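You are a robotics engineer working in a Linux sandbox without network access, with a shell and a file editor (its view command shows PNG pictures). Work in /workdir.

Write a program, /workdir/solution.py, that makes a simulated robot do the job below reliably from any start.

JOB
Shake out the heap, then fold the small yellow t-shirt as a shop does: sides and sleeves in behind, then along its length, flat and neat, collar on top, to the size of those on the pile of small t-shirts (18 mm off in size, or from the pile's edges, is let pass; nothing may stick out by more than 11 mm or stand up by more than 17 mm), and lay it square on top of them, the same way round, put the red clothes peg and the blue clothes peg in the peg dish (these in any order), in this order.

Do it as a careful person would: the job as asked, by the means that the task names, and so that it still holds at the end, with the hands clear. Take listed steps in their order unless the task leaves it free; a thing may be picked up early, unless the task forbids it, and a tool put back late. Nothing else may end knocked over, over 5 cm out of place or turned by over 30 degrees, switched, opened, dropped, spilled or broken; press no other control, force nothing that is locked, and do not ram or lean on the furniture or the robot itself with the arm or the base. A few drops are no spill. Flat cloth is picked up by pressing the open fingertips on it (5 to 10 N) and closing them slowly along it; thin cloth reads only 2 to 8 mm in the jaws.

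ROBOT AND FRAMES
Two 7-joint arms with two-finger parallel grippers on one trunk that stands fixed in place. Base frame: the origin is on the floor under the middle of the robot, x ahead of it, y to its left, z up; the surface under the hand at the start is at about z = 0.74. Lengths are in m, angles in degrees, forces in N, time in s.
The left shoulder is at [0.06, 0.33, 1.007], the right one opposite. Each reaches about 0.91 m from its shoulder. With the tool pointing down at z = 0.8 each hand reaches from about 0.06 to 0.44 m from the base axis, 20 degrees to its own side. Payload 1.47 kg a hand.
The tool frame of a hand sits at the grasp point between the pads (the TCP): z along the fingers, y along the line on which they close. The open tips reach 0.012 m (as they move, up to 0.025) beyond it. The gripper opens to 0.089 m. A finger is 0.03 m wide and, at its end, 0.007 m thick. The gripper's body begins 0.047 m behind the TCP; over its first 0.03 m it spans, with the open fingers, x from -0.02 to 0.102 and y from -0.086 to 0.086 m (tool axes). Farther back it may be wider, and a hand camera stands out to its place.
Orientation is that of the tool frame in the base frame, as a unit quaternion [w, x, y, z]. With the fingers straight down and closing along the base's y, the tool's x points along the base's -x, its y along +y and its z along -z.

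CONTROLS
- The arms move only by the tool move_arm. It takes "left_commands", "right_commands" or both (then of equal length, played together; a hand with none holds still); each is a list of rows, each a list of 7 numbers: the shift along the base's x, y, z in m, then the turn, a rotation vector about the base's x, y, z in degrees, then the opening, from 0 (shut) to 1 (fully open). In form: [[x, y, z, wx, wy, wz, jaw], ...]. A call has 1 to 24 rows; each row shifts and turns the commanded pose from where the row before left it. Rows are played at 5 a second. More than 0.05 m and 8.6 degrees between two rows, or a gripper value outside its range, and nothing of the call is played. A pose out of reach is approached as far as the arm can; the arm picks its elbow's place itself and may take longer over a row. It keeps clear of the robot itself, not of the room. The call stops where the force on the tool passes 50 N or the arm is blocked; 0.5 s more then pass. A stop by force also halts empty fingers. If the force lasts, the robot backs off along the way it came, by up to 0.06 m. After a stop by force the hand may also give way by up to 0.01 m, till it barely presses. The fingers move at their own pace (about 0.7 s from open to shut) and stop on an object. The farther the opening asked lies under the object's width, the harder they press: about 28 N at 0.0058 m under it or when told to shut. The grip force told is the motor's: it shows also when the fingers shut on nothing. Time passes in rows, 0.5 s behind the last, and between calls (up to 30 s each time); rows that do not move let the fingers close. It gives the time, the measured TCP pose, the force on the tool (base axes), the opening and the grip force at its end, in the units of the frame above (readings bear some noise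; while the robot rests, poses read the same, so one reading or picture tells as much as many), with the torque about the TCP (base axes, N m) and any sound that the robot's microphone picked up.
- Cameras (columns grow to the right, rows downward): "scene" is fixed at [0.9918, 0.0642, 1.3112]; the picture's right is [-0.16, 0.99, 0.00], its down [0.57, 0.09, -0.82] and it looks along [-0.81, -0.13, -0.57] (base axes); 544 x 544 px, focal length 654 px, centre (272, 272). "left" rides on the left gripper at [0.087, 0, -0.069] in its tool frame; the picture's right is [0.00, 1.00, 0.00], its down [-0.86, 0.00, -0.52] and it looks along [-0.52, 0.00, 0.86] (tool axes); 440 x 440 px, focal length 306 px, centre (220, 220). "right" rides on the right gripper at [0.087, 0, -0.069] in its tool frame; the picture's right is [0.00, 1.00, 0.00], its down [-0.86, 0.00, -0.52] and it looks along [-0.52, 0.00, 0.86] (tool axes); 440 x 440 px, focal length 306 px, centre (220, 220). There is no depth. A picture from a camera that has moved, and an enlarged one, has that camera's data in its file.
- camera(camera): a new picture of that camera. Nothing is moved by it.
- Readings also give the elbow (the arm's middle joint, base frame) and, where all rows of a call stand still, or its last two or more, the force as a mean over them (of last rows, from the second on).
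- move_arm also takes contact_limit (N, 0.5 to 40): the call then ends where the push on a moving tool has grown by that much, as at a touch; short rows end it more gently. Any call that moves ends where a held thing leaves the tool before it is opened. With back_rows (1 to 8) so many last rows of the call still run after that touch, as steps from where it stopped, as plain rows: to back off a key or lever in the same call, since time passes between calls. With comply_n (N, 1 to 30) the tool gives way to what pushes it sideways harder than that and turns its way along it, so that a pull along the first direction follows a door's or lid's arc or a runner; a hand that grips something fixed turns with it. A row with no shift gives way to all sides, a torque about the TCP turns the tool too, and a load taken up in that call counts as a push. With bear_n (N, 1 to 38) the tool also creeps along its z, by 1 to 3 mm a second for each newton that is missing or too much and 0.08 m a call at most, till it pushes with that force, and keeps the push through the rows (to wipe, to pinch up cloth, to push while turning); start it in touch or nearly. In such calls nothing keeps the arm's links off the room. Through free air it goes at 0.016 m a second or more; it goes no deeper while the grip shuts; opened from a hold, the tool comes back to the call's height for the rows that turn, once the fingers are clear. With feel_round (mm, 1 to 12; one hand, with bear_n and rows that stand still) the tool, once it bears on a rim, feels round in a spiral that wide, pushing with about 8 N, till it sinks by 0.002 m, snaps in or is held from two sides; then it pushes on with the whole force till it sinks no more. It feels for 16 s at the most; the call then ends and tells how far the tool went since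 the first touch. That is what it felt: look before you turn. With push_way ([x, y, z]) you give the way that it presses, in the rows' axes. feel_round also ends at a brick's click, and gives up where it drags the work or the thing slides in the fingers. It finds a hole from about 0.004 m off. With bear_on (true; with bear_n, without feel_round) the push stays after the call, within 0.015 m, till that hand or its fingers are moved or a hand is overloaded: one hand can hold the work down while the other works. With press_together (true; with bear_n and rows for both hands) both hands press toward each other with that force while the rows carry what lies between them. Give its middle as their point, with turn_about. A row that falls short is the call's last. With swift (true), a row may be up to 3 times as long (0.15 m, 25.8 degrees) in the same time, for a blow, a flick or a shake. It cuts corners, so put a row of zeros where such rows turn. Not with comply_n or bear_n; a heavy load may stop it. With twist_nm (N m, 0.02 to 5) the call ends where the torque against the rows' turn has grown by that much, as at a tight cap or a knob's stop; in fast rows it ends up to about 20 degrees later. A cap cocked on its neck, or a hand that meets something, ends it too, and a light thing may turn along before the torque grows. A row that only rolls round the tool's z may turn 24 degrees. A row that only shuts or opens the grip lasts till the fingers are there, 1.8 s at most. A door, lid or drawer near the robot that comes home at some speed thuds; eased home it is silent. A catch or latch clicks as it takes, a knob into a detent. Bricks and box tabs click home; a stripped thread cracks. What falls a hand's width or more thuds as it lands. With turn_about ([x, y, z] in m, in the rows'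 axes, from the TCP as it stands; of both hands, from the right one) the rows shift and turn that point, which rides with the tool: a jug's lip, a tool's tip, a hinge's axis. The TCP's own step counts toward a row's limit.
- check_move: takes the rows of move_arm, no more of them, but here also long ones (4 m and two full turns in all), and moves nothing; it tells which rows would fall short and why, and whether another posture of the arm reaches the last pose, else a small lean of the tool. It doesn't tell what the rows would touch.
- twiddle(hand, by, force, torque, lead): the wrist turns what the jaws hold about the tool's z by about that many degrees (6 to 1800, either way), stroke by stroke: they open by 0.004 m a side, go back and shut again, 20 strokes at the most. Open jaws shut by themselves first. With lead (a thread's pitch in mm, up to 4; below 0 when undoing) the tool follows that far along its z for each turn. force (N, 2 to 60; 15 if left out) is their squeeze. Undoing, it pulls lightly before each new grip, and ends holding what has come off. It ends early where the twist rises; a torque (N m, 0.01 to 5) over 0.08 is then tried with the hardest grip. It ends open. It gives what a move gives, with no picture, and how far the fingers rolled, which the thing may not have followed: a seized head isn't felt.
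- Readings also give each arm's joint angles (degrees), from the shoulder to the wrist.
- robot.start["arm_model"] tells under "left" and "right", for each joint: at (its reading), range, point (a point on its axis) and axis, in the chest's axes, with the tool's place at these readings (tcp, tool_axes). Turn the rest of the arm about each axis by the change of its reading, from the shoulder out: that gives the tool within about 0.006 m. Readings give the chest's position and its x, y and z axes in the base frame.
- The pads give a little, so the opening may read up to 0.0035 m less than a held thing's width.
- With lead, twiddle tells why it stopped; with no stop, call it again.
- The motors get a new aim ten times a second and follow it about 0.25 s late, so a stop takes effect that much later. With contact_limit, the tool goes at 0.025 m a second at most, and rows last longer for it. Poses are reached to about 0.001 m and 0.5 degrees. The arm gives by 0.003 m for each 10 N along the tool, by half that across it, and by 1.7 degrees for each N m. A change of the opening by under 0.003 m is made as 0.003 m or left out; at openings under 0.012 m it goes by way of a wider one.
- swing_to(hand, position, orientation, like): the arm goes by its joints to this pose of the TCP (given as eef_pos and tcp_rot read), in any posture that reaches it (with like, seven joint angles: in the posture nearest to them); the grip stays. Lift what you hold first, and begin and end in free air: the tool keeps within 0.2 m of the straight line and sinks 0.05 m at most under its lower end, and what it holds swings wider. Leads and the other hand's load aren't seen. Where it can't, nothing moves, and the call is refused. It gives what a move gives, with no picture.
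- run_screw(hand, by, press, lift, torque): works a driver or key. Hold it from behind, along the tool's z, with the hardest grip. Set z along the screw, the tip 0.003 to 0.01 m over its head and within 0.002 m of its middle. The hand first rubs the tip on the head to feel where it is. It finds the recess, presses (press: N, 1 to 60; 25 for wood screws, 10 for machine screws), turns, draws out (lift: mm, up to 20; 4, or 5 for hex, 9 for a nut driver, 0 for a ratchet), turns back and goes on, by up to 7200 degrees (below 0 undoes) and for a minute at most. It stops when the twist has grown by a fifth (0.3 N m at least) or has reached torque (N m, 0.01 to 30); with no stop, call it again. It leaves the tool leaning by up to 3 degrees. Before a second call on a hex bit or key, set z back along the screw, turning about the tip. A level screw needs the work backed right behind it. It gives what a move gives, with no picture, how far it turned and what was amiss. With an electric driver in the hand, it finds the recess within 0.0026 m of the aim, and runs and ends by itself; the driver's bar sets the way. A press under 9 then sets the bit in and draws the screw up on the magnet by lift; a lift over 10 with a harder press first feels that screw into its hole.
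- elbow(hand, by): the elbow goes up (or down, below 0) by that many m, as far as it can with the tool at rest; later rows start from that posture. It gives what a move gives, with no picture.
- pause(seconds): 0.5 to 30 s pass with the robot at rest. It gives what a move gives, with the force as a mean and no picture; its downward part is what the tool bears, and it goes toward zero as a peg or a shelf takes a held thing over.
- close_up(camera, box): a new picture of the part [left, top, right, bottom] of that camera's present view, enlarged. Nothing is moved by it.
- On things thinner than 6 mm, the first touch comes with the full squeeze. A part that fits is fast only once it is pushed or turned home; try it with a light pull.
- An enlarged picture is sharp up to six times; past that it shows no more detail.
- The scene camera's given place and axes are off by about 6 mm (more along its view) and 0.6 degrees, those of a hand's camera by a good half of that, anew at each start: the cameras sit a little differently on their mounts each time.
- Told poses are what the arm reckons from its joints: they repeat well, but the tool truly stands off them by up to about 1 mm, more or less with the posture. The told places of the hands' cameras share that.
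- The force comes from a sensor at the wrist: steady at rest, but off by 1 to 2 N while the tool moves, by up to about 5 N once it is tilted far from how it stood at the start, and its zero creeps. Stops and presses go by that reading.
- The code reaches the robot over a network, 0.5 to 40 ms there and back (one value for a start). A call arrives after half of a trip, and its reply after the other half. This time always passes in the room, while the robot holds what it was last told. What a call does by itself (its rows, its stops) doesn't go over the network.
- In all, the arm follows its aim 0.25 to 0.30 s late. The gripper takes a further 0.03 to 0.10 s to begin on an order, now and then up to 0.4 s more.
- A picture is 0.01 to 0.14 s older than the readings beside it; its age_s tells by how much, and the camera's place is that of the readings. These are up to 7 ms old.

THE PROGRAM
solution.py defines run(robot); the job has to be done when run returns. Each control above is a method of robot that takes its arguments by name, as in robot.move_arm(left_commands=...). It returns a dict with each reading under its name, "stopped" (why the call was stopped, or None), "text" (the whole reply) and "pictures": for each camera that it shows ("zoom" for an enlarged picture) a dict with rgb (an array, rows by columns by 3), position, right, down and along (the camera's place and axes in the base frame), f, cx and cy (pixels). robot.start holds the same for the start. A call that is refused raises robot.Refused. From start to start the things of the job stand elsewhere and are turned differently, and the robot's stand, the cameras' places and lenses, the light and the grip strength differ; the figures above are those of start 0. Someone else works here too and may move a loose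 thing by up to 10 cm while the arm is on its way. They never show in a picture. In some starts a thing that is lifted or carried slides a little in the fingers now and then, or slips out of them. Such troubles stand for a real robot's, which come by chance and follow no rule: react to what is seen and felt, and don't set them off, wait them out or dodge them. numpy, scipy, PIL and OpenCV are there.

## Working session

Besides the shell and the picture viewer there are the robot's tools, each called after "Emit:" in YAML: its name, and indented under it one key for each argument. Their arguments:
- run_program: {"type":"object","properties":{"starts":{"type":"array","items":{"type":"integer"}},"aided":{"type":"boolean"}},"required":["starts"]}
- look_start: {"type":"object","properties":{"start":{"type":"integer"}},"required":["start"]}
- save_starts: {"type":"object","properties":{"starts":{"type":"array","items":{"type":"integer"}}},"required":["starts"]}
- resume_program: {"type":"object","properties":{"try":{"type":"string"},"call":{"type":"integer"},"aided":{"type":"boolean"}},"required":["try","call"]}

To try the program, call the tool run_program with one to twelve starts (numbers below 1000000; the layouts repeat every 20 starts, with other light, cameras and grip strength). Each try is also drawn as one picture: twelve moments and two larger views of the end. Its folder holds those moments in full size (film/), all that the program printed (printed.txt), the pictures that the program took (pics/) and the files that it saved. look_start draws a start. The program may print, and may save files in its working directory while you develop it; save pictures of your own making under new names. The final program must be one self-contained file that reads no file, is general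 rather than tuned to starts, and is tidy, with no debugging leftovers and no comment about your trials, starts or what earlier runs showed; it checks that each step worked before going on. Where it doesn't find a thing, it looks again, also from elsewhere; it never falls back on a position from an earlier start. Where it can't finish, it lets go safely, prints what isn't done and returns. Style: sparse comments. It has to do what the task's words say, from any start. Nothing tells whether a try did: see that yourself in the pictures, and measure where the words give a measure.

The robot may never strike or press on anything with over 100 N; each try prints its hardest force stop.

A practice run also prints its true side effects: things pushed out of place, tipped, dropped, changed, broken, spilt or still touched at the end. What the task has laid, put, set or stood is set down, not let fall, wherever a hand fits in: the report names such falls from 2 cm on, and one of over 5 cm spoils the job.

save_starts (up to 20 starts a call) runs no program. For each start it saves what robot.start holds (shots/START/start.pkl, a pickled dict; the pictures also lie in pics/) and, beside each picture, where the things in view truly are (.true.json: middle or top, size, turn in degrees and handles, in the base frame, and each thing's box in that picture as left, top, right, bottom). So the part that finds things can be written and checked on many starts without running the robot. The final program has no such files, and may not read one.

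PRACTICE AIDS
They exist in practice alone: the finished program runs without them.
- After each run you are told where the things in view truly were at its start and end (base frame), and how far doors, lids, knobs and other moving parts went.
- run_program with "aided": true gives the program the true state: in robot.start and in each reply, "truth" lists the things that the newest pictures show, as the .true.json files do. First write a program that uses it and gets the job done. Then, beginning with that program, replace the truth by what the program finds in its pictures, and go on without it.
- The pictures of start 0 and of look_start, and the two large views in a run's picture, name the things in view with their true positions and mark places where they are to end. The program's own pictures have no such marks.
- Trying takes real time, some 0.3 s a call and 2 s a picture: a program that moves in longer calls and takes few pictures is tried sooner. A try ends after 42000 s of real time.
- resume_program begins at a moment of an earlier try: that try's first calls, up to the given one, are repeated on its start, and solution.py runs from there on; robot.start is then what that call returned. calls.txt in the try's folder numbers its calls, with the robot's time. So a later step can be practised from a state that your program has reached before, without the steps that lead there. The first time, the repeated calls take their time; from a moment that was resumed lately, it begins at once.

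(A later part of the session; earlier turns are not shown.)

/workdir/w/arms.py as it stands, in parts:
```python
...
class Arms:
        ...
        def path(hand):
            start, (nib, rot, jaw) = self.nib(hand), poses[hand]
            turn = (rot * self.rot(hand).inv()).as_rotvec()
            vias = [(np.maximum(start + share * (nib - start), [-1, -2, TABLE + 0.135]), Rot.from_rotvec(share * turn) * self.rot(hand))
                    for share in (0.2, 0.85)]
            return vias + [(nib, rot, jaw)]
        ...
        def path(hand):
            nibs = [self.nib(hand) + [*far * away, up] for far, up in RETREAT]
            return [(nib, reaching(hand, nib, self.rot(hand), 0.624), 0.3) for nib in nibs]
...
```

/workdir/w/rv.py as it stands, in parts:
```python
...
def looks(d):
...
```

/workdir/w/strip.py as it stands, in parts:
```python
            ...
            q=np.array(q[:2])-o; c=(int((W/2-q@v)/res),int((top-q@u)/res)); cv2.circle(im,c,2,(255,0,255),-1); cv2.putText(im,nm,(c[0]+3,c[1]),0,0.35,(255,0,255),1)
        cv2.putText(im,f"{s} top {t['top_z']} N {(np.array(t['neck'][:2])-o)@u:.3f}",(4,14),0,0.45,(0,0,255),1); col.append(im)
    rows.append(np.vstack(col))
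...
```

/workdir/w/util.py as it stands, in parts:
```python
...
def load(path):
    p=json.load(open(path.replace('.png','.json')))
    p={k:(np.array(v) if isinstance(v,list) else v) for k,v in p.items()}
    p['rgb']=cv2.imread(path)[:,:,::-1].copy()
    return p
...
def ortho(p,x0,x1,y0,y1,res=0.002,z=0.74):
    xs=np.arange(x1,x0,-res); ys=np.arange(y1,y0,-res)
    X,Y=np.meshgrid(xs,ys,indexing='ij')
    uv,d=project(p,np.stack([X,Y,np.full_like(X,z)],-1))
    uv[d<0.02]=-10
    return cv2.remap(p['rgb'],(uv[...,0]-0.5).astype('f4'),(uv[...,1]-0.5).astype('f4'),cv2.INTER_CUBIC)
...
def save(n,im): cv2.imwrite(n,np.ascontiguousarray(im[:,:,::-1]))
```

```bash
cd /workdir; for s in 700 702 703 704 705 707 708 710 712 713 716; do echo == $s; grep -E "gather|seat|stopped" runs/025_start$s/log.txt | grep -v travel | grep -A3 "seat" | sed 's/J\[[^]]*\]//g; s/dev_shirt.//; s/np.float64//g; s/\(0\.[0-9]\{4\}\)[0-9]*/\1/g' | grep -E "seat|stack" | tail -4 | cut -c1-230; done
```

```text
== 700
  seat {'left': (-0.0018, (0.0059)), 'right': ((-0.0020), (0.0060))}
#114 [214.4s/5516] stack.lift.gather l:[ 0.527 -0.087  0.768] F[-0.7  1.2  5.2] T[-0.03  0.13 -0.01] w0.0608  r:[ 0.582 -0.224  0.765] F[0.1 1.2 6.7] T[-0.09 -0.08 -0.01] w0.0603 
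#115 [217.3s/5687] stack.lift.gather l:[ 0.545 -0.079  0.771] F[-1.8 -0.3  6.4] T[ 0.   -0.11  0.03] w0.0081  r:[ 0.601 -0.218  0.769] F[-3.1  0.1 11.9] T[-0.05 -0.08 -0.07] w0.0081 
#116 [218.1s/5744] stack.lift.gather l:[ 0.544 -0.076  0.779] F[ 0.7 -0.8 -1.3] T[-0.04 -0.01 -0.01] w0.0065  r:[ 0.599 -0.218  0.776] F[-0.2  1.2  0.8] T[-0.16  0.   -0.08] w0.0068 
== 702
  seat {'left': (-0.0018, (0.0050)), 'right': ((-0.0024), (0.0061))}
#110 [201.0s/5319] stack.lift.gather l:[ 0.485 -0.128  0.767] F[-0.4  1.   5.9] T[0.02 0.05 0.02] w0.0604  r:[ 0.506 -0.275  0.765] F[0.3 1.  8.4] T[-0.08 -0.15  0.01] w0.0608 
#111 [208.7s/5835] stack.lift.gather l:[ 0.501 -0.124  0.77 ] F[-3.6  0.3  7.8] T[0.02 0.06 0.01] w0.0076  r:[ 0.524 -0.272  0.769] F[-4.6 -0.6 17.6] T[-0.14 -0.12 -0.01] w0.0064 
#112 [210.0s/5919] stack.lift.gather l:[ 0.503 -0.122  0.779] F[-0.2  0.  -0.2] T[-0.05 -0.01  0.  ] w0.0044  r:[ 0.522 -0.273  0.776] F[-0.2  0.5  0.4] T[-0.05  0.    0.01] w0.0056 
== 703
  seat {'left': (-0.0018, (0.0038)), 'right': ((-0.0023), (0.0064))}
#142 [260.1s/6930] stack.lift.gather l:[ 0.511 -0.095  0.767] F[-1.5  0.6  4.4] T[-0.05  0.    0.06] w0.0603  r:[ 0.521 -0.242  0.765] F[0.2 0.2 8.4] T[-0.06 -0.18 -0.03] w0.0603 
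#143 [263.1s/7125] stack.lift.gather l:[ 0.532 -0.092  0.769] F[-2.8  1.3  4.6] T[-0.18 -0.19  0.03] w0.0029  r:[ 0.541 -0.242  0.769] F[-2.9  0.4 14.4] T[ 0.01 -0.16 -0.01] w0.0073 
#144 [263.8s/7167] stack.lift.gather l:[ 0.532 -0.09   0.78 ] F[-1.2  0.7 -0.4] T[-0.19 -0.19  0.02] w0.0029  r:[ 0.539 -0.243  0.776] F[0.  0.4 0.8] T[ 0.03 -0.02  0.01] w0.0065 
== 704
  seat {'left': ((-0.0019), (0.0052)), 'right': ((-0.0021), (0.0063))}
#134 [241.5s/6369] stack.lift.gather l:[ 0.51  -0.135  0.768] F[-0.3  0.9  5.8] T[-0.04  0.04 -0.04] w0.0605  r:[ 0.593 -0.259  0.765] F[-0.4  0.9  5.9] T[ 0.1  -0.24  0.03] w0.0605 
#135 [244.7s/6612] stack.lift.gather l:[ 0.524 -0.125  0.77 ] F[-3.4 -1.3  7.4] T[-0.04  0.1   0.  ] w0.004  r:[ 0.612 -0.25   0.77 ] F[-2.8 -0.9 13. ] T[ 0.08 -0.13  0.  ] w0.008 
#136 [245.4s/6669] stack.lift.gather l:[ 0.526 -0.121  0.778] F[ 0.5 -0.1  0. ] T[-0.02  0.09 -0.03] w0.004  r:[ 0.608 -0.249  0.776] F[-0.2 -0.2  0.7] T[ 0.04 -0.08 -0.01] w0.0073 
== 705
  seat {'left': (-0.0018, (0.0045)), 'right': ((-0.0028), (0.0081))}
#136 [244.7s/6295] stack.lift.gather l:[ 0.43  -0.145  0.767] F[-0.2  0.   3.5] T[-0.03  0.05  0.01] w0.0603  r:[ 0.514 -0.269  0.767] F[-1.6  1.4 12.7] T[-0.05 -0.07 -0.01] w0.0616 
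#137 [247.9s/6482] stack.lift.gather l:[ 0.446 -0.134  0.77 ] F[-1.4 -0.8  4.5] T[-0.01 -0.05 -0.04] w0.0039  r:[ 0.533 -0.261  0.77 ] F[-4.2 -1.9 23. ] T[ 0.   -0.22 -0.03] w0.0057 
#138 [249.2s/6600] stack.lift.gather l:[ 0.447 -0.132  0.781] F[ 0.2 -0.1 -0.7] T[ 0.01 -0.03 -0.03] w0.0039  r:[ 0.529 -0.259  0.773] F[ 0.2 -0.5  2.5] T[ 0.01 -0.05 -0.04] w0.0036 
== 707
  seat {'left': (-0.0018, (0.0038)), 'right': ((-0.0023), (0.0068))}
#134 [235.8s/5967] stack.lift.gather l:[ 0.449 -0.12   0.767] F[0.  0.6 5.7] T[ 0.17  0.1  -0.01] w0.0601  r:[ 0.506 -0.258  0.766] F[-0.1  0.9  8.8] T[ 0.01 -0.08 -0.01] w0.0608 
#135 [243.4s/6420] stack.lift.gather l:[ 0.466 -0.114  0.77 ] F[-3.2 -2.   7.7] T[0.14 0.14 0.06] w0.0075  r:[ 0.526 -0.253  0.769] F[-3.3 -0.9 17.1] T[ 0.07 -0.13  0.01] w0.0081 
#136 [244.7s/6498] stack.lift.gather l:[ 0.467 -0.112  0.78 ] F[ 0.3 -0.9 -0.2] T[0.13 0.07 0.07] w0.004  r:[ 0.522 -0.252  0.775] F[ 0.5 -0.2  1.6] T[ 0.04 -0.02 -0.01] w0.0068 
== 708
  seat {'left': (-0.0018, (0.0037)), 'right': ((-0.0025), (0.0069))}
#108 [201.5s/5196] stack.lift.gather l:[ 0.472 -0.152  0.767] F[-1.   1.1  5.4] T[0.01 0.04 0.  ] w0.0605  r:[ 0.556 -0.277  0.765] F[-0.4  0.9  8.6] T[-0.04 -0.12  0.09] w0.0608 
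#109 [204.7s/5431] stack.lift.gather l:[ 0.491 -0.141  0.77 ] F[-0.2 -0.8  6. ] T[ 0.   -0.04  0.  ] w0.0032  r:[ 0.575 -0.268  0.77 ] F[-2.  -2.2 16.1] T[ 0.08 -0.15  0.03] w0.0068 
#110 [206.0s/5501] stack.lift.gather l:[ 0.491 -0.139  0.78 ] F[-0.2 -0.2  0.3] T[ 0.   -0.02  0.02] w0.0023  r:[ 0.571 -0.267  0.775] F[0.8 0.1 2. ] T[ 0.05 -0.04  0.01] w0.0049 
== 710
  seat {'left': (-0.0018, (0.0063)), 'right': ((-0.0022), (0.0063))}
#127 [230.5s/6284] stack.lift.gather l:[ 0.508 -0.119  0.768] F[-0.3  1.5  6.6] T[-0.01  0.17 -0.03] w0.0599  r:[ 0.581 -0.251  0.765] F[0.1 0.2 8.2] T[ 0.05 -0.16  0.02] w0.0608 
#128 [238.3s/6874] stack.lift.gather l:[ 0.525 -0.112  0.77 ] F[-2.5  0.   7.9] T[-0.01  0.04 -0.01] w0.0079  r:[ 0.601 -0.243  0.769] F[-3.6 -1.1 15.9] T[ 0.1  -0.14  0.02] w0.0072 
#129 [239.6s/6950] stack.lift.gather l:[ 0.526 -0.11   0.78 ] F[0.  0.5 0.4] T[-0.09  0.04 -0.04] w0.0032  r:[ 0.598 -0.244  0.776] F[-0.3 -0.7  1.9] T[ 0.08 -0.06  0.02] w0.0065 
== 712
  seat {'left': (-0.0018, (0.0036)), 'right': ((-0.0024), (0.0068))}
#132 [248.4s/6856] stack.lift.gather l:[ 0.525 -0.069  0.766] F[-0.1 -0.2  5.8] T[ 0.16 -0.09  0.03] w0.0599  r:[ 0.521 -0.218  0.765] F[0.  0.4 8. ] T[-0.02 -0.33  0.03] w0.0608 
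#133 [251.5s/7034] stack.lift.gather l:[ 0.545 -0.068  0.77 ] F[-0.7 -0.4  6.6] T[ 0.17 -0.13  0.05] w0.004  r:[ 0.541 -0.218  0.77 ] F[-3.7 -0.6 17.6] T[-0.01 -0.22 -0.01] w0.0088 
#134 [252.4s/7094] stack.lift.gather l:[ 0.545 -0.067  0.781] F[-0.4 -0.9  0.9] T[ 0.12 -0.03  0.04] w0.0036  r:[ 0.539 -0.219  0.777] F[0.  0.  3.5] T[ 0.   -0.11 -0.02] w0.0072 
== 713
  seat {'left': (-0.0018, (0.0052)), 'right': ((-0.0021), (0.0065))}
#110 [203.0s/5467] stack.lift.gather l:[ 0.476 -0.156  0.768] F[-0.2 -0.2  4.6] T[0.09 0.02 0.01] w0.06  r:[ 0.505 -0.302  0.765] F[ 0.3 -0.7  8.6] T[ 0.05 -0.09  0.02] w0.0608 
#111 [210.7s/5866] stack.lift.gather l:[ 0.496 -0.152  0.77 ] F[-2.2 -0.2  8.4] T[0.08 0.03 0.02] w0.0072  r:[ 0.525 -0.299  0.769] F[-3.6 -1.4 17.8] T[ 0.01 -0.15 -0.03] w0.0072 
#112 [212.8s/5976] stack.lift.gather l:[ 0.496 -0.15   0.78 ] F[-0.8 -0.1  0.3] T[ 0.02 -0.09  0.03] w0.004  r:[ 0.523 -0.298  0.776] F[-0.2 -0.8  1.2] T[ 0.05 -0.01  0.  ] w0.0065 
== 716
  seat {'left': ((-0.0019), (0.0060)), 'right': ((-0.0023), (0.0072))}
#139 [262.9s/6871] stack.lift.gather l:[ 0.501 -0.089  0.768] F[0.  0.8 6.4] T[ 0.08 -0.03  0.01] w0.0605  r:[ 0.487 -0.238  0.765] F[-1.2 -1.1 11.6] T[-0.18 -0.01 -0.03] w0.0612 
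#140 [270.6s/7333] stack.lift.gather l:[ 0.52  -0.089  0.77 ] F[-2.2 -0.2  8.7] T[ 0.04 -0.05  0.02] w0.0079  r:[ 0.507 -0.238  0.769] F[-4.2 -0.5 17.2] T[-0.2  -0.07 -0.03] w0.0076 
#141 [271.4s/7386] stack.lift.gather l:[ 0.52  -0.086  0.778] F[-0.4 -0.2  0.5] T[-0.02 -0.03  0.02] w0.0068  r:[ 0.504 -0.238  0.774] F[0.1 0.3 0.7] T[-0.03  0.02  0.01] w0.0065 
```

```bash
cd /workdir; cat w/fin.py w/pk.py w/rv.py; for s in 705 716 710 702; do grep -E "fold_length.gather " runs/025_start$s/log.txt | head -3 | sed 's/.*r:/r:/' | cut -c1-200; done
```

```text
import sys; sys.path.insert(0,'/workdir/w')
from rv import *
# tiles: packet before lifting, first view on the pile, last view before restoring
run=sys.argv[1]; size=int(sys.argv[3]); W=0.34; cols=[]
for s in sys.argv[2].split(','):
    d=f'/workdir/runs/{run}_start{s}'; L=open(d+'/log.txt').read().split('\n')
    tags={int(m[1]):m[2] for m in (re.match(r'#(\d+) look \w+ (\S+)',l) for l in L) if m}
    ls=[(f,n,t,tags[n]) for f,n,cam,t,_ in looks(d) if t]
    a=[l for l in ls if re.search(r'stack\.packet',l[3])]; b=[l for l in ls if 'misfit' in l[3]]; col=[]
    for f,n,t,tag in eval(sys.argv[4]) if len(sys.argv)>4 else (a[-1],b[0],b[-1]):
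        c=t['centre']; im=ortho(load(f),c[0]-W/2,c[0]+W/2,c[1]-W/2,c[1]+W/2,W/size,c[2])[:size,:size].copy()
        for nm,q in zip(['H1','H2','S1','S2','N'],t['own_corners']+[t['neck']]):
            uv=(int((c[1]+W/2-q[1])/W*size),int((c[0]+W/2-q[0])/W*size)); cv2.circle(im,uv,2,(255,0,255),-1); cv2.putText(im,nm,(uv[0]+3,uv[1]),0,0.35,(255,0,255),1)
        cv2.putText(im,f"{s} #{n} top {t['top_z']}",(4,14),0,0.5,(0,0,255),1); col.append(im)
    cols.append(np.vstack(col))
save('/workdir/w/a.png',np.hstack(cols))
import sys; sys.path.insert(0,'/workdir/w')
from rv import *
run=sys.argv[1]; size=int(sys.argv[3]); sel=eval(sys.argv[4]); W=float(sys.argv[5]); rows=[]
for s in sys.argv[2].split(','):
    d=f'/workdir/runs/{run}_start{s}'; row=[]
    ls=[l for l in looks(d)]
    L=open(d+'/log.txt').read().split('\n'); tags={int(m[1]):m[2] for m in (re.match(r'#(\d+) look \w+ (\S+)',l) for l in L) if m}
    ls=[(f,n,cam,t,tags[n]) for f,n,cam,t,_ in ls if t]
    for f,n,cam,t,tag in sel(ls):
        c=t['centre']; im=ortho(load(f),c[0]-W/2,c[0]+W/2,c[1]-W/2,c[1]+W/2,W/size,c[2])[:size,:size].copy()
        for nm,q in zip(['H1','H2','S1','S2','N'],t['own_corners']+[t['neck']]):
            uv=(int((c[1]+W/2-q[1])/W*size),int((c[0]+W/2-q[0])/W*size)); cv2.circle(im,uv,2,(255,0,255),-1); cv2.putText(im,nm,(uv[0]+3,uv[1]),0,0.35,(255,0,255),1)
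        cv2.putText(im,f"{s} #{n} top {t['top_z']}",(4,14),0,0.45,(0,0,255),1); row.append(im)
    rows.append(row)
n=max(map(len,rows)); z=np.zeros((size,size,3),'u1')
save('/workdir/w/a.png',np.vstack([np.hstack(r+[z]*(n-len(r))) for r in rows]))
import sys; sys.path.insert(0,'/workdir/w')
from util import *
import re
def looks(d):
    fs=sorted(f for f in glob.glob(d+'/pics/*.png') if not os.path.basename(f).startswith('000'))
    L=open(d+'/log.txt').read().split('\n'); out=[]; tag='start'
    for i,l in enumerate(L):
        m=re.match(r'#(\d+) look (\w+)',l)
        if m and m[2]!='start':
            t=eval(L[i+1].split('truth ')[1]) if 'truth {' in L[i+1] else None
            out.append((int(m[1]),m[2],t,tag))
        m=re.match(r'#(\d+) \[.*?\] ([\w.]+)',l)
        if m: tag=m[2]
    return [(f,)+o for f,o in zip(fs,out)]
def tile(f,n,cam,t,tag,size,box,name='',marks=True):
    p=load(f); res=(box[1]-box[0])/size
    if cam!='right': im=cv2.resize(p['rgb'],(size,size),interpolation=cv2.INTER_AREA)
    else:
        if 'transfer' in tag or 'place' in tag:
            c=p['position']; box=(c[0]-0.2,c[0]+0.3,c[1]-0.22,c[1]+0.28); res=0.5/size; z=0.78
        else: z=0.745
        im=ortho(p,*box,res,z)[:size,:size].copy()
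        if t and marks:
            for nm,q in zip(['H1','H2','S1','S2','N'],t['own_corners']+[t['neck']]):
                uv=(int((box[3]-q[1])/res),int((box[1]-q[0])/res)); cv2.circle(im,uv,2,(255,0,255),-1); cv2.putText(im,nm,(uv[0]+3,uv[1]),0,0.35,(255,0,255),1)
    cv2.putText(im,f"{name} #{n} {tag.split('.')[0]} {(t['lies_open'],t['top_z']) if t else ''}",(4,14),0,0.42,(0,0,255),1)
    return im
if __name__=='__main__':
    run=sys.argv[1]; size=int(sys.argv[3]); sel=eval(sys.argv[4]); rows=[]; W=float(sys.argv[5]) if len(sys.argv)>5 else 0.64
    for s in sys.argv[2].split(','):
        d=f'/workdir/runs/{run}_start{s}' if run!='-' else f'/workdir/runs/{s}'; ls=looks(d)
        c=load(next(l for l in ls if l[2]=='right')[0])['position']; cx=c[0]+0.12; cy=c[1]+0.04
        box=(cx-W/2,cx+W/2,cy-W/2,cy+W/2)
        rows.append([tile(*l,size,box,s) for i,l in enumerate(ls) if sel(i,l)])
    n=max(map(len,rows))
    save('/workdir/w/a.png',np.vstack([np.hstack(r+[r[0]*0]*(n-len(r))) for r in rows]))
r:[ 0.449 -0.279  0.769] F[-0.1  1.   2.4] T[-0.03 -0.05  0.01] w0.0411 J[ 46  11 -38 145  23  27  84]
r:[ 0.447 -0.278  0.768] F[-1.3 -0.4  9.5] T[-0.12  0.23 -0.01] w0.0416 J[ 47   9 -37 150  25  19  83]
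r:[ 0.453 -0.28   0.769] F[0.1 0.1 3. ] T[ 0.01  0.01 -0.01] w0.0073 J[ 48   9 -37 151  26  14  83]
r:[ 0.448 -0.299  0.769] F[-0.5  0.6  3.2] T[-0.02 -0.07  0.03] w0.0418 J[ 54  13 -48 145  28  28  75]
r:[ 0.446 -0.298  0.767] F[-1.2 -1.  10. ] T[-0.12  0.18  0.  ] w0.0421 J[ 54  10 -47 149  32  20  73]
r:[ 0.453 -0.3    0.768] F[0.  0.3 3.9] T[ 0.04 -0.02  0.02] w0.0076 J[ 53  10 -44 151  36  15  69]
r:[ 0.371 -0.313  0.769] F[-0.1 -0.9  1.8] T[ 0.11 -0.06  0.01] w0.0409 J[ 36  -4 -35 161   4  23  79]
r:[ 0.37  -0.314  0.767] F[-0.9 -0.7  9. ] T[-0.04  0.17  0.05] w0.0412 J[ 36  -5 -35 164   5  17  77]
r:[ 0.384 -0.312  0.767] F[-13.8   2.2  28.7] T[-0.04  0.28 -0.11] w0.0068 J[ 40  -4 -36 167  18   7  68]
r:[ 0.35  -0.315  0.769] F[-0.1  0.5  1.8] T[-0.08 -0.03  0.01] w0.0413 J[ -3  -8   6 166  12  22  91]
r:[ 0.348 -0.314  0.767] F[0.3 0.6 5.7] T[-0.1  -0.01  0.01] w0.0416 J[ -1  -9   6 170  16  14  88]
r:[ 0.359 -0.317  0.767] F[-5.6  3.  17. ] T[-0.1   0.04 -0.04] w0.006 J[ 16  -6  -4 174  34  -4  76]
```

```bash
cd /workdir; rm -f w/a.png; python3 w/fin.py 025 710,700,708,703 450; python3 - <<'E'
import pickle,glob
s=pickle.load(open(sorted(glob.glob('/workdir/shots/*/start.pkl'))[0],'rb'))
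for j in s['arm_model']['right']['joints'] if 'joints' in s['arm_model']['right'] else s['arm_model']['right']: print(j)
E
```

```text
at
range
point
axis
slides
tcp
tool_axes
```

View /workdir/w/a.png

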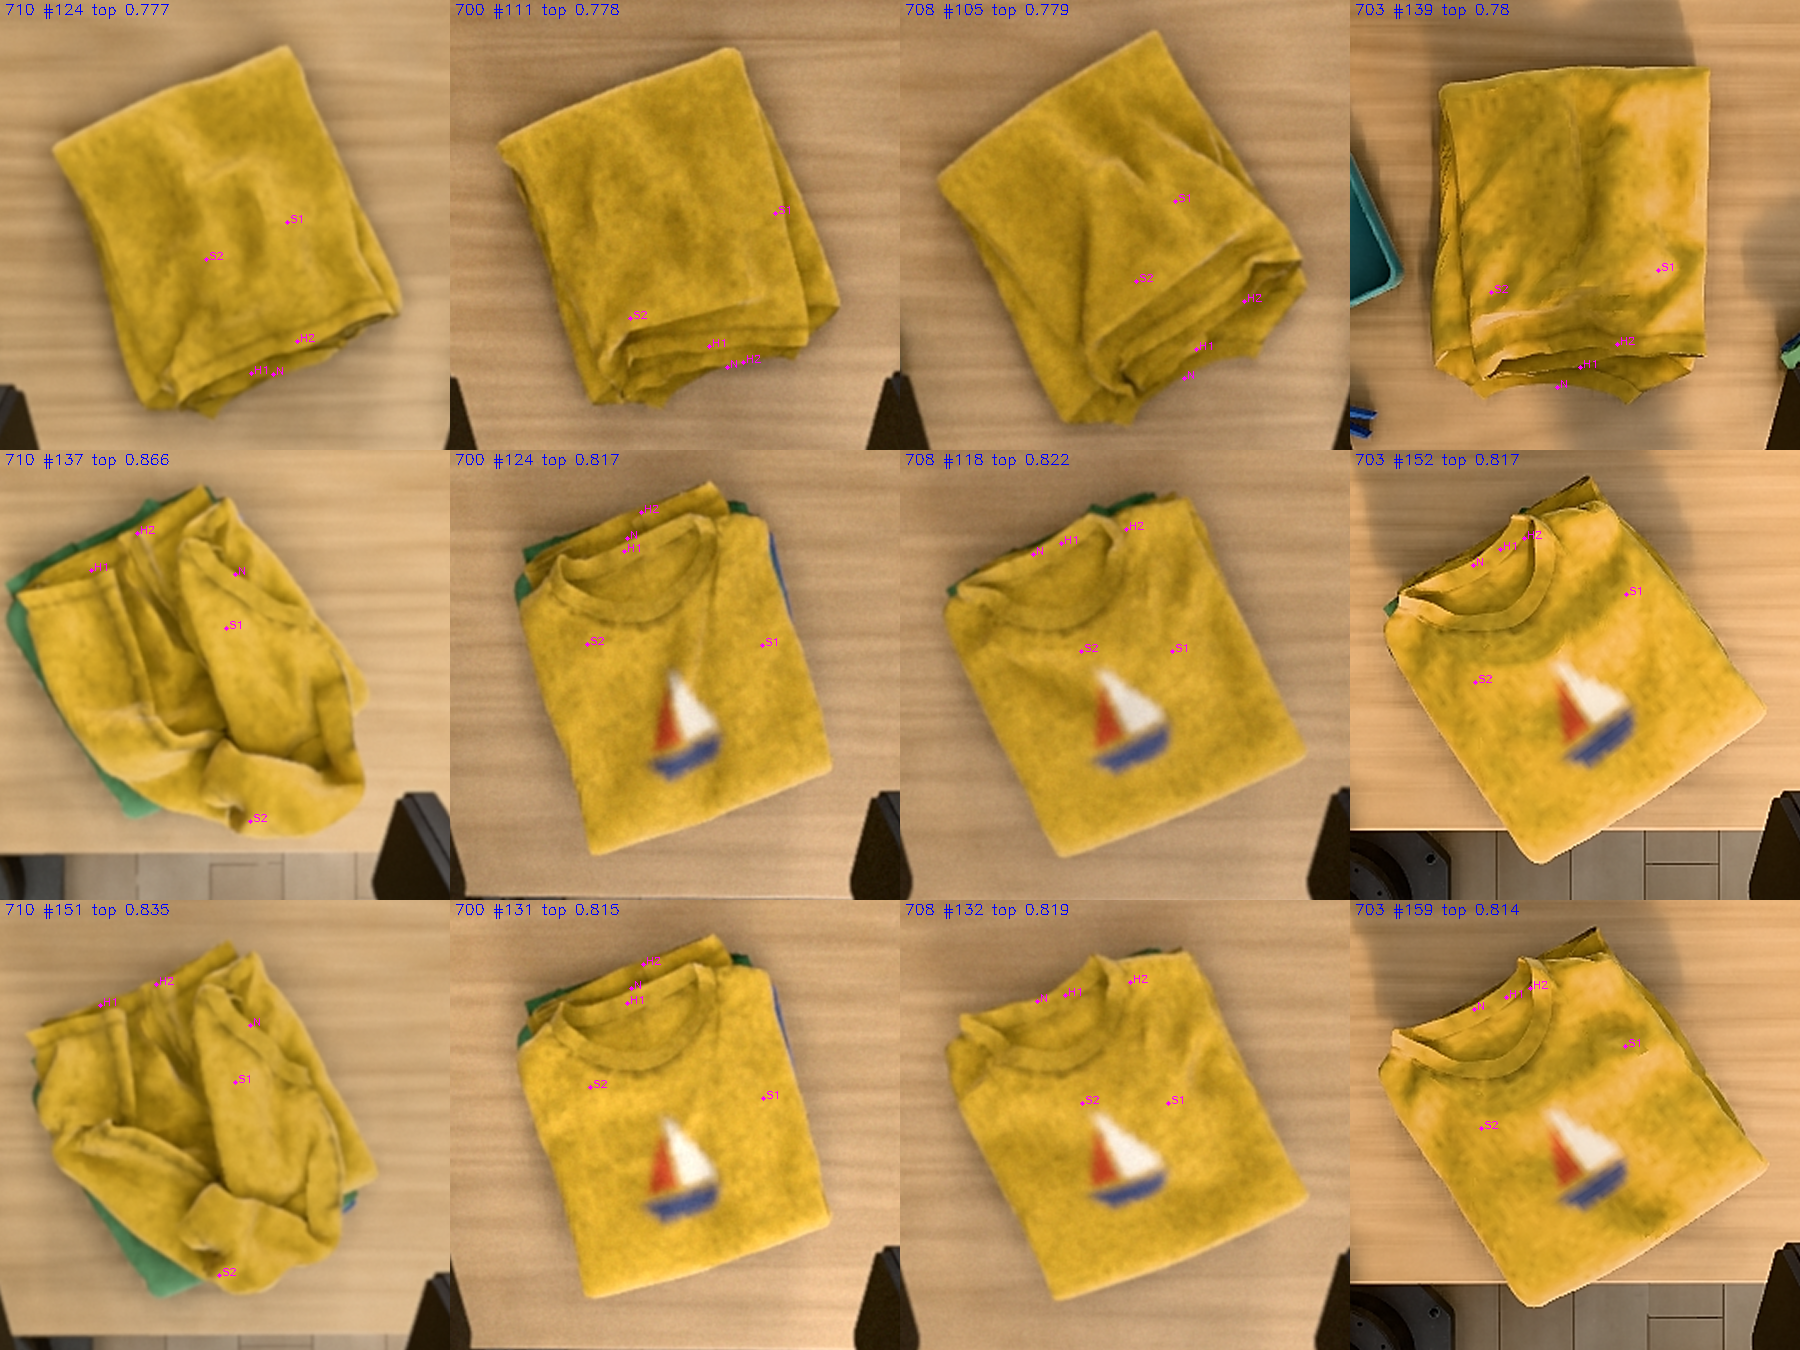

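```bash
cd /workdir; for s in 700 702 703 704 705 707 708 712 713 716; do echo -n "$s "; grep "truth" runs/025_start$s/log.txt | tail -1 | cut -c1-420; done; grep -h "RESULT" runs/025_start70[0238]/log.txt; python3 - <<'E'
import pickle,glob,json
s=pickle.load(open(sorted(glob.glob('/workdir/shots/*/start.pkl'))[0],'rb'))
print(s['arm_model']['right']['range'])
f=sorted(glob.glob('/workdir/shots/0/pics/*scene*.true.json')+glob.glob('/workdir/shots/0/*scene*.true.json'))
print(f); print(open(f[0]).read()[:3000] if f else '')
E
```

```text
700    truth {'centre': [0.513, -0.531, 0.794], 'corners': [[0.656, -0.585, 0.782], [0.62, -0.438, 0.783], [0.402, -0.443, 0.787], [0.427, -0.639, 0.79]], 'top_z': 0.815, 'own_corners': [[0.61, -0.514, 0.792], [0.637, -0.531, 0.799], [0.52, -0.6, 0.793], [0.552, -0.473, 0.791]], 'lies_open': 0.26, 'neck': [0.622, -0.518, 0.798]}
702    truth {'centre': [0.399, -0.624, 0.795], 'corners': [[0.515, -0.549, 0.79], [0.337, -0.499, 0.796], [0.281, -0.7, 0.799], [0.502, -0.749, 0.781]], 'top_z': 0.817, 'own_corners': [[0.5, -0.647, 0.799], [0.506, -0.699, 0.797], [0.39, -0.671, 0.79], [0.424, -0.559, 0.793]], 'lies_open': 0.28, 'neck': [0.497, -0.657, 0.798]}
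703    truth {'centre': [0.603, -0.652, 0.793], 'corners': [[0.724, -0.742, 0.789], [0.707, -0.543, 0.789], [0.498, -0.562, 0.795], [0.505, -0.764, 0.796]], 'top_z': 0.814, 'own_corners': [[0.711, -0.654, 0.791], [0.709, -0.673, 0.791], [0.635, -0.715, 0.792], [0.635, -0.589, 0.793]], 'lies_open': 0.27, 'neck': [0.715, -0.628, 0.795]}
704    truth {'centre': [0.591, -0.61, 0.795], 'corners': [[0.718, -0.683, 0.786], [0.698, -0.508, 0.784], [0.469, -0.538, 0.787], [0.528, -0.727, 0.8]], 'top_z': 0.821, 'own_corners': [[0.707, -0.574, 0.798], [0.697, -0.62, 0.793], [0.613, -0.638, 0.795], [0.594, -0.549, 0.791]], 'lies_open': 0.25, 'neck': [0.695, -0.588, 0.796]}
705    truth {'centre': [0.61, -0.644, 0.794], 'corners': [[0.701, -0.753, 0.796], [0.717, -0.522, 0.787], [0.516, -0.542, 0.801], [0.5, -0.751, 0.8]], 'top_z': 0.826, 'own_corners': [[0.702, -0.66, 0.802], [0.697, -0.697, 0.798], [0.618, -0.696, 0.798], [0.665, -0.559, 0.787]], 'lies_open': 0.28, 'neck': [0.714, -0.63, 0.797]}
707    truth {'centre': [0.509, -0.652, 0.795], 'corners': [[0.623, -0.567, 0.784], [0.414, -0.549, 0.8], [0.393, -0.733, 0.794], [0.623, -0.752, 0.783]], 'top_z': 0.818, 'own_corners': [[0.611, -0.675, 0.791], [0.622, -0.707, 0.798], [0.494, -0.695, 0.79], [0.545, -0.59, 0.79]], 'lies_open': 0.26, 'neck': [0.618, -0.668, 0.796]}
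708    truth {'centre': [0.494, -0.588, 0.794], 'corners': [[0.618, -0.659, 0.788], [0.581, -0.466, 0.79], [0.379, -0.507, 0.791], [0.414, -0.709, 0.792]], 'top_z': 0.819, 'own_corners': [[0.599, -0.565, 0.795], [0.598, -0.616, 0.794], [0.502, -0.624, 0.796], [0.516, -0.561, 0.791]], 'lies_open': 0.26, 'neck': [0.599, -0.544, 0.796]}
712    truth {'centre': [0.679, -0.608, 0.797], 'corners': [[0.824, -0.648, 0.79], [0.749, -0.473, 0.796], [0.575, -0.55, 0.789], [0.604, -0.724, 0.8]], 'top_z': 0.822, 'own_corners': [[0.771, -0.593, 0.805], [0.786, -0.621, 0.798], [0.697, -0.634, 0.797], [0.679, -0.548, 0.782]], 'lies_open': 0.24, 'neck': [0.788, -0.585, 0.802]}
713    truth {'centre': [0.386, -0.65, 0.795], 'corners': [[0.52, -0.579, 0.785], [0.291, -0.553, 0.807], [0.308, -0.747, 0.793], [0.506, -0.759, 0.787]], 'top_z': 0.827, 'own_corners': [[0.495, -0.653, 0.798], [0.503, -0.698, 0.794], [0.404, -0.723, 0.791], [0.349, -0.616, 0.794]], 'lies_open': 0.26, 'neck': [0.49, -0.654, 0.799]}
716    truth {'centre': [0.667, -0.658, 0.795], 'corners': [[0.81, -0.623, 0.796], [0.608, -0.527, 0.784], [0.553, -0.713, 0.793], [0.729, -0.793, 0.798]], 'top_z': 0.819, 'own_corners': [[0.783, -0.659, 0.805], [0.735, -0.733, 0.793], [0.658, -0.758, 0.798], [0.685, -0.607, 0.79]], 'lies_open': 0.27, 'neck': [0.769, -0.706, 0.796]}
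RESULT [ 0.013 -0.002 -0.006 -0.007] (array([-0.008, -0.002]), np.float64(3.730425224747904)) [0.245 0.199]
RESULT [ 0.008 -0.004 -0.006 -0.003] (array([-0.006,  0.   ]), np.float64(3.0276374830901602)) [0.243 0.201]
RESULT [ 0.005 -0.    -0.007  0.007] (array([-0.004,  0.004]), np.float64(0.3948339689390252)) [0.241 0.221]
RESULT [ 0.002 -0.    -0.007  0.006] (array([-0.003,  0.004]), np.float64(-0.09924208286801672)) [0.24  0.221]
RESULT [-0.001  0.007 -0.012 -0.004] (array([-0.004, -0.005]), np.float64(1.1691364423393225)) [0.238 0.216]
RESULT [-0.005  0.005 -0.007 -0.004] (array([-0.   , -0.005]), np.float64(-0.4873710826260549)) [0.236 0.217]
RESULT [ 0.011  0.001 -0.015 -0.   ] (array([-0.011, -0.   ]), np.float64(-2.9511760282704813)) [0.241 0.212]
RESULT [ 0.004  0.    -0.008 -0.   ] (array([-0.003, -0.   ]), np.float64(-4.0444106084046325)) [0.24  0.211]
RESULT [ 0.001  0.002 -0.006 -0.004] (array([-0.002, -0.003]), np.float64(-4.145354687465954)) [0.239 0.21 ]
[[-175.0, 175.0], [-116.0, 118.0], [-175.0, 175.0], [-3.0, 181.0], [-175.0, 175.0], [-95.0, 178.0], [-175.0, 175.0]]
['/workdir/shots/0/pics/000_scene.true.json']
{"time_s": 0.0, "things": [{"name": "small yellow t-shirt", "centre": [0.487, -0.196, 0.776], "corners": [[0.601, -0.257, 0.742], [0.463, -0.101, 0.747], [0.379, -0.127, 0.75], [0.506, -0.309, 0.749]], "top_z": 0.872, "own_corners": [[0.404, -0.187, 0.742], [0.495, -0.17, 0.742], [0.505, -0.297, 0.741], [0.43, -0.122, 0.741]], "lies_open": 0.17, "neck": [0.583, -0.26, 0.742], "box": [20, 307, 216, 472]}, {"name": "red clothes peg", "centre": [0.326, 0.133, 0.745], "size": [0.074, 0.018, 0.011], "yaw": -81.0, "tilt": 0, "foot_top_z": [0.74, 0.751], "box": [375, 331, 433, 346]}, {"name": "peg dish", "top": [0.506, 0.143, 0.744], "size": [0.074, 0.104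], "yaw": -83.0}, {"name": "blue clothes peg", "centre": [0.399, 0.149, 0.745], "size": [0.074, 0.018, 0.011], "yaw": -88.0, "tilt": 0, "foot_top_z": [0.74, 0.751], "box": [387, 368, 449, 387]}, {"name": "peg dish", "centre": [0.506, 0.143, 0.754], "size": [0.085, 0.115, 0.028], "yaw": -83.0, "tilt": 0, "foot_top_z": [0.74, 0.768], "box": [372, 394, 466, 493]}, {"name": "small linen hamper", "centre": [0.757, 0.176, 0.785], "size": [0.165, 0.215, 0.09], "yaw": -62.0, "tilt": 0, "foot_top_z": [0.74, 0.83], "box": [359, 504, 526, 544]}]}
```

```bash
cd /workdir; cat w/util.py | head -40; cat > w/hm.py <<'E'
import sys; sys.path.insert(0,'/workdir/w')
from rv import *
from scipy.ndimage import gaussian_filter as G
import matplotlib; matplotlib.use('Agg')
E
python3 -c "import matplotlib" ; tail -12 runs/025_start700/log.txt | cut -c1-200
```

```text
import numpy as np, cv2, json, pickle, glob, os
def load(path):
    p=json.load(open(path.replace('.png','.json')))
    p={k:(np.array(v) if isinstance(v,list) else v) for k,v in p.items()}
    p['rgb']=cv2.imread(path)[:,:,::-1].copy()
    return p
def project(p,P):
    d=np.asarray(P,float)-p['position']
    z=d@p['along']
    return np.stack([p['cx']+p['f']*(d@p['right'])/z,p['cy']+p['f']*(d@p['down'])/z],-1),z
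def ortho(p,x0,x1,y0,y1,res=0.002,z=0.74):
    xs=np.arange(x1,x0,-res); ys=np.arange(y1,y0,-res)
    X,Y=np.meshgrid(xs,ys,indexing='ij')
    uv,d=project(p,np.stack([X,Y,np.full_like(X,z)],-1))
    uv[d<0.02]=-10
    return cv2.remap(p['rgb'],(uv[...,0]-0.5).astype('f4'),(uv[...,1]-0.5).astype('f4'),cv2.INTER_CUBIC)
def grid(im,x0,x1,y0,y1,res):
    im=im.copy()
    for x in np.arange(np.ceil(x0*10)/10,x1,0.1):
        r=int((x1-x)/res); cv2.line(im,(0,r),(8,r),(0,255,255),1); cv2.putText(im,f'{x:.1f}',(10,r+4),0,0.4,(0,255,255),1)
        for y in np.arange(np.ceil(y0*10)/10,y1,0.1):
            cv2.circle(im,(int((y1-y)/res),r),1,(0,255,255),-1)
    for y in np.arange(np.ceil(y0*10)/10,y1,0.1):
        c=int((y1-y)/res); cv2.putText(im,f'{y:.1f}',(c-12,12),0,0.4,(0,255,255),1)
    return im
def save(n,im): cv2.imwrite(n,np.ascontiguousarray(im[:,:,::-1]))
#153 [286.8s/6890] park.travel r:[ 0.422 -0.261  1.26 ] F[-0.1  1.2  0.4] w0.0889 J[-12 -40  15 114   8  73   2]
#154 [288.6s/6896] peek.travel r:[ 0.451 -0.589  1.036] F[-0.3  1.4  0.9] w0.0889 J[-10 -21 -28 134  14  40 -48]
#155 look right peek.look
   truth {'centre': [0.513, -0.531, 0.794], 'corners': [[0.656, -0.585, 0.782], [0.62, -0.438, 0.783], [0.402, -0.443, 0.787], [0.427, -0.639, 0.79]], 'top_z': 0.815, 'own_corners': [[0.61, -0.514, 0.
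   thing small folded blue t-shirt [0.536, -0.531, 0.75] -88.0 0
   thing white patch lead [0.606, -0.81, 0.743] None None
   thing red patch plug [0.719, -0.733, 0.747] -90.0 90
   thing red patch plug [0.719, -0.767, 0.747] -90.0 90
   thing white patch plug [0.719, -0.794, 0.747] -90.0 90
#156 [290.0s/6901] peek.travel r:[ 0.45  -0.469  1.036] F[-0.1  1.4  0.5] w0.0889 J[-12 -34 -11 147   9  37 -28]
#157 look right peek.look
   truth {'centre': [0.513, -0.531, 0.794], 'corners': [[0.656, -0.585, 0.782], [0.62, -0.438, 0.783], [0.402, -0.443, 0.787], [0.427, -0.639, 0.79]], 'top_z': 0.815, 'own_corners': [[0.61, -0.514, 0.Traceback (most recent call last):
  File "<string>", line 1, in <module>
    import matplotlib
ModuleNotFoundError: No module named 'matplotlib'
```

```bash
cd /workdir; cat > w/hm.py <<'E'
import sys; sys.path.insert(0,'/workdir/w')
from rv import *
def hmap(pa,pb,c,W=0.32,res=0.001,zs=np.arange(0.77,0.845,0.001)):
    def grain(p):
        g=np.log(p['rgb'].astype('f4')[...,:2].mean(2)+8); q=dict(p); q['rgb']=cv2.GaussianBlur(g,(0,0),0.7)-cv2.GaussianBlur(g,(0,0),3); return q
    a,b=grain(pa),grain(pb); S=[]
    box=(c[0]-W/2,c[0]+W/2,c[1]-W/2,c[1]+W/2)
    for z in zs:
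        A,B=ortho(a,*box,res,z),ortho(b,*box,res,z); bl=lambda x:cv2.GaussianBlur(x,(0,0),0.006/res)
        S.append(bl(A*B)/np.sqrt(bl(A*A)*bl(B*B)+1e-10))
    S=np.array(S); return zs[S.argmax(0)],S.max(0),box
if __name__=='__main__':
    run=sys.argv[1]; tiles=[]
    for s in sys.argv[2].split(','):
        ls=looks(f'/workdir/runs/{run}_start{s}'); t=ls[-1][3]; c=t['centre']
        pa,pb=load(ls[-2][0]),load(ls[-1][0]); Z,Q,box=hmap(pa,pb,c)
        im=ortho(pa,*box,0.001,0.803)[:320,:320].copy(); Z=Z[:320,:320];Q=Q[:320,:320]
        r,g,b=np.moveaxis(im.astype('f4')+1,2,0); m=cv2.erode(cv2.morphologyEx(((b<0.45*g)&(r>g)).astype('u1'),cv2.MORPH_CLOSE,np.ones((61,61))),np.ones((9,9)))>0
        col=cv2.applyColorMap(np.clip((Z-0.785)/0.04*255,0,255).astype('u1'),cv2.COLORMAP_TURBO)[...,::-1].copy(); col[Q<0.35]=0
        v=Z[m&(Q>0.5)]; print(s,t['top_z'],np.percentile(v,[10,50,90,99]).round(4),m.mean())
        cv2.putText(im,f"{s} top {t['top_z']}",(4,14),0,0.5,(0,0,255),1); tiles.append(np.vstack([im,col]))
    n=5; tiles+=[tiles[0]*0]*(-len(tiles)%n)
    save('/workdir/w/a.png',np.vstack([np.hstack(tiles[i:i+n]) for i in range(0,len(tiles),n)]))
E
rm -f w/a.png; python3 w/hm.py 025 700,702,703,704,705,707,708,712,713,716
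```

```text
700 0.815 [0.794 0.801 0.807 0.812] 0.383544921875
702 0.817 [0.793 0.802 0.81  0.813] 0.451171875
703 0.814 [0.8   0.808 0.814 0.816] 0.4463671875
704 0.821 [0.792 0.799 0.807 0.81 ] 0.33818359375
705 0.826 [0.796 0.803 0.813 0.824] 0.48408203125
707 0.818 [0.795 0.804 0.814 0.839] 0.446435546875
708 0.819 [0.8   0.806 0.813 0.817] 0.400478515625
712 0.822 [0.797 0.807 0.816 0.832] 0.363330078125
713 0.827 [0.8   0.81  0.821 0.837] 0.451904296875
716 0.819 [0.796 0.803 0.811 0.831] 0.487412109375
```

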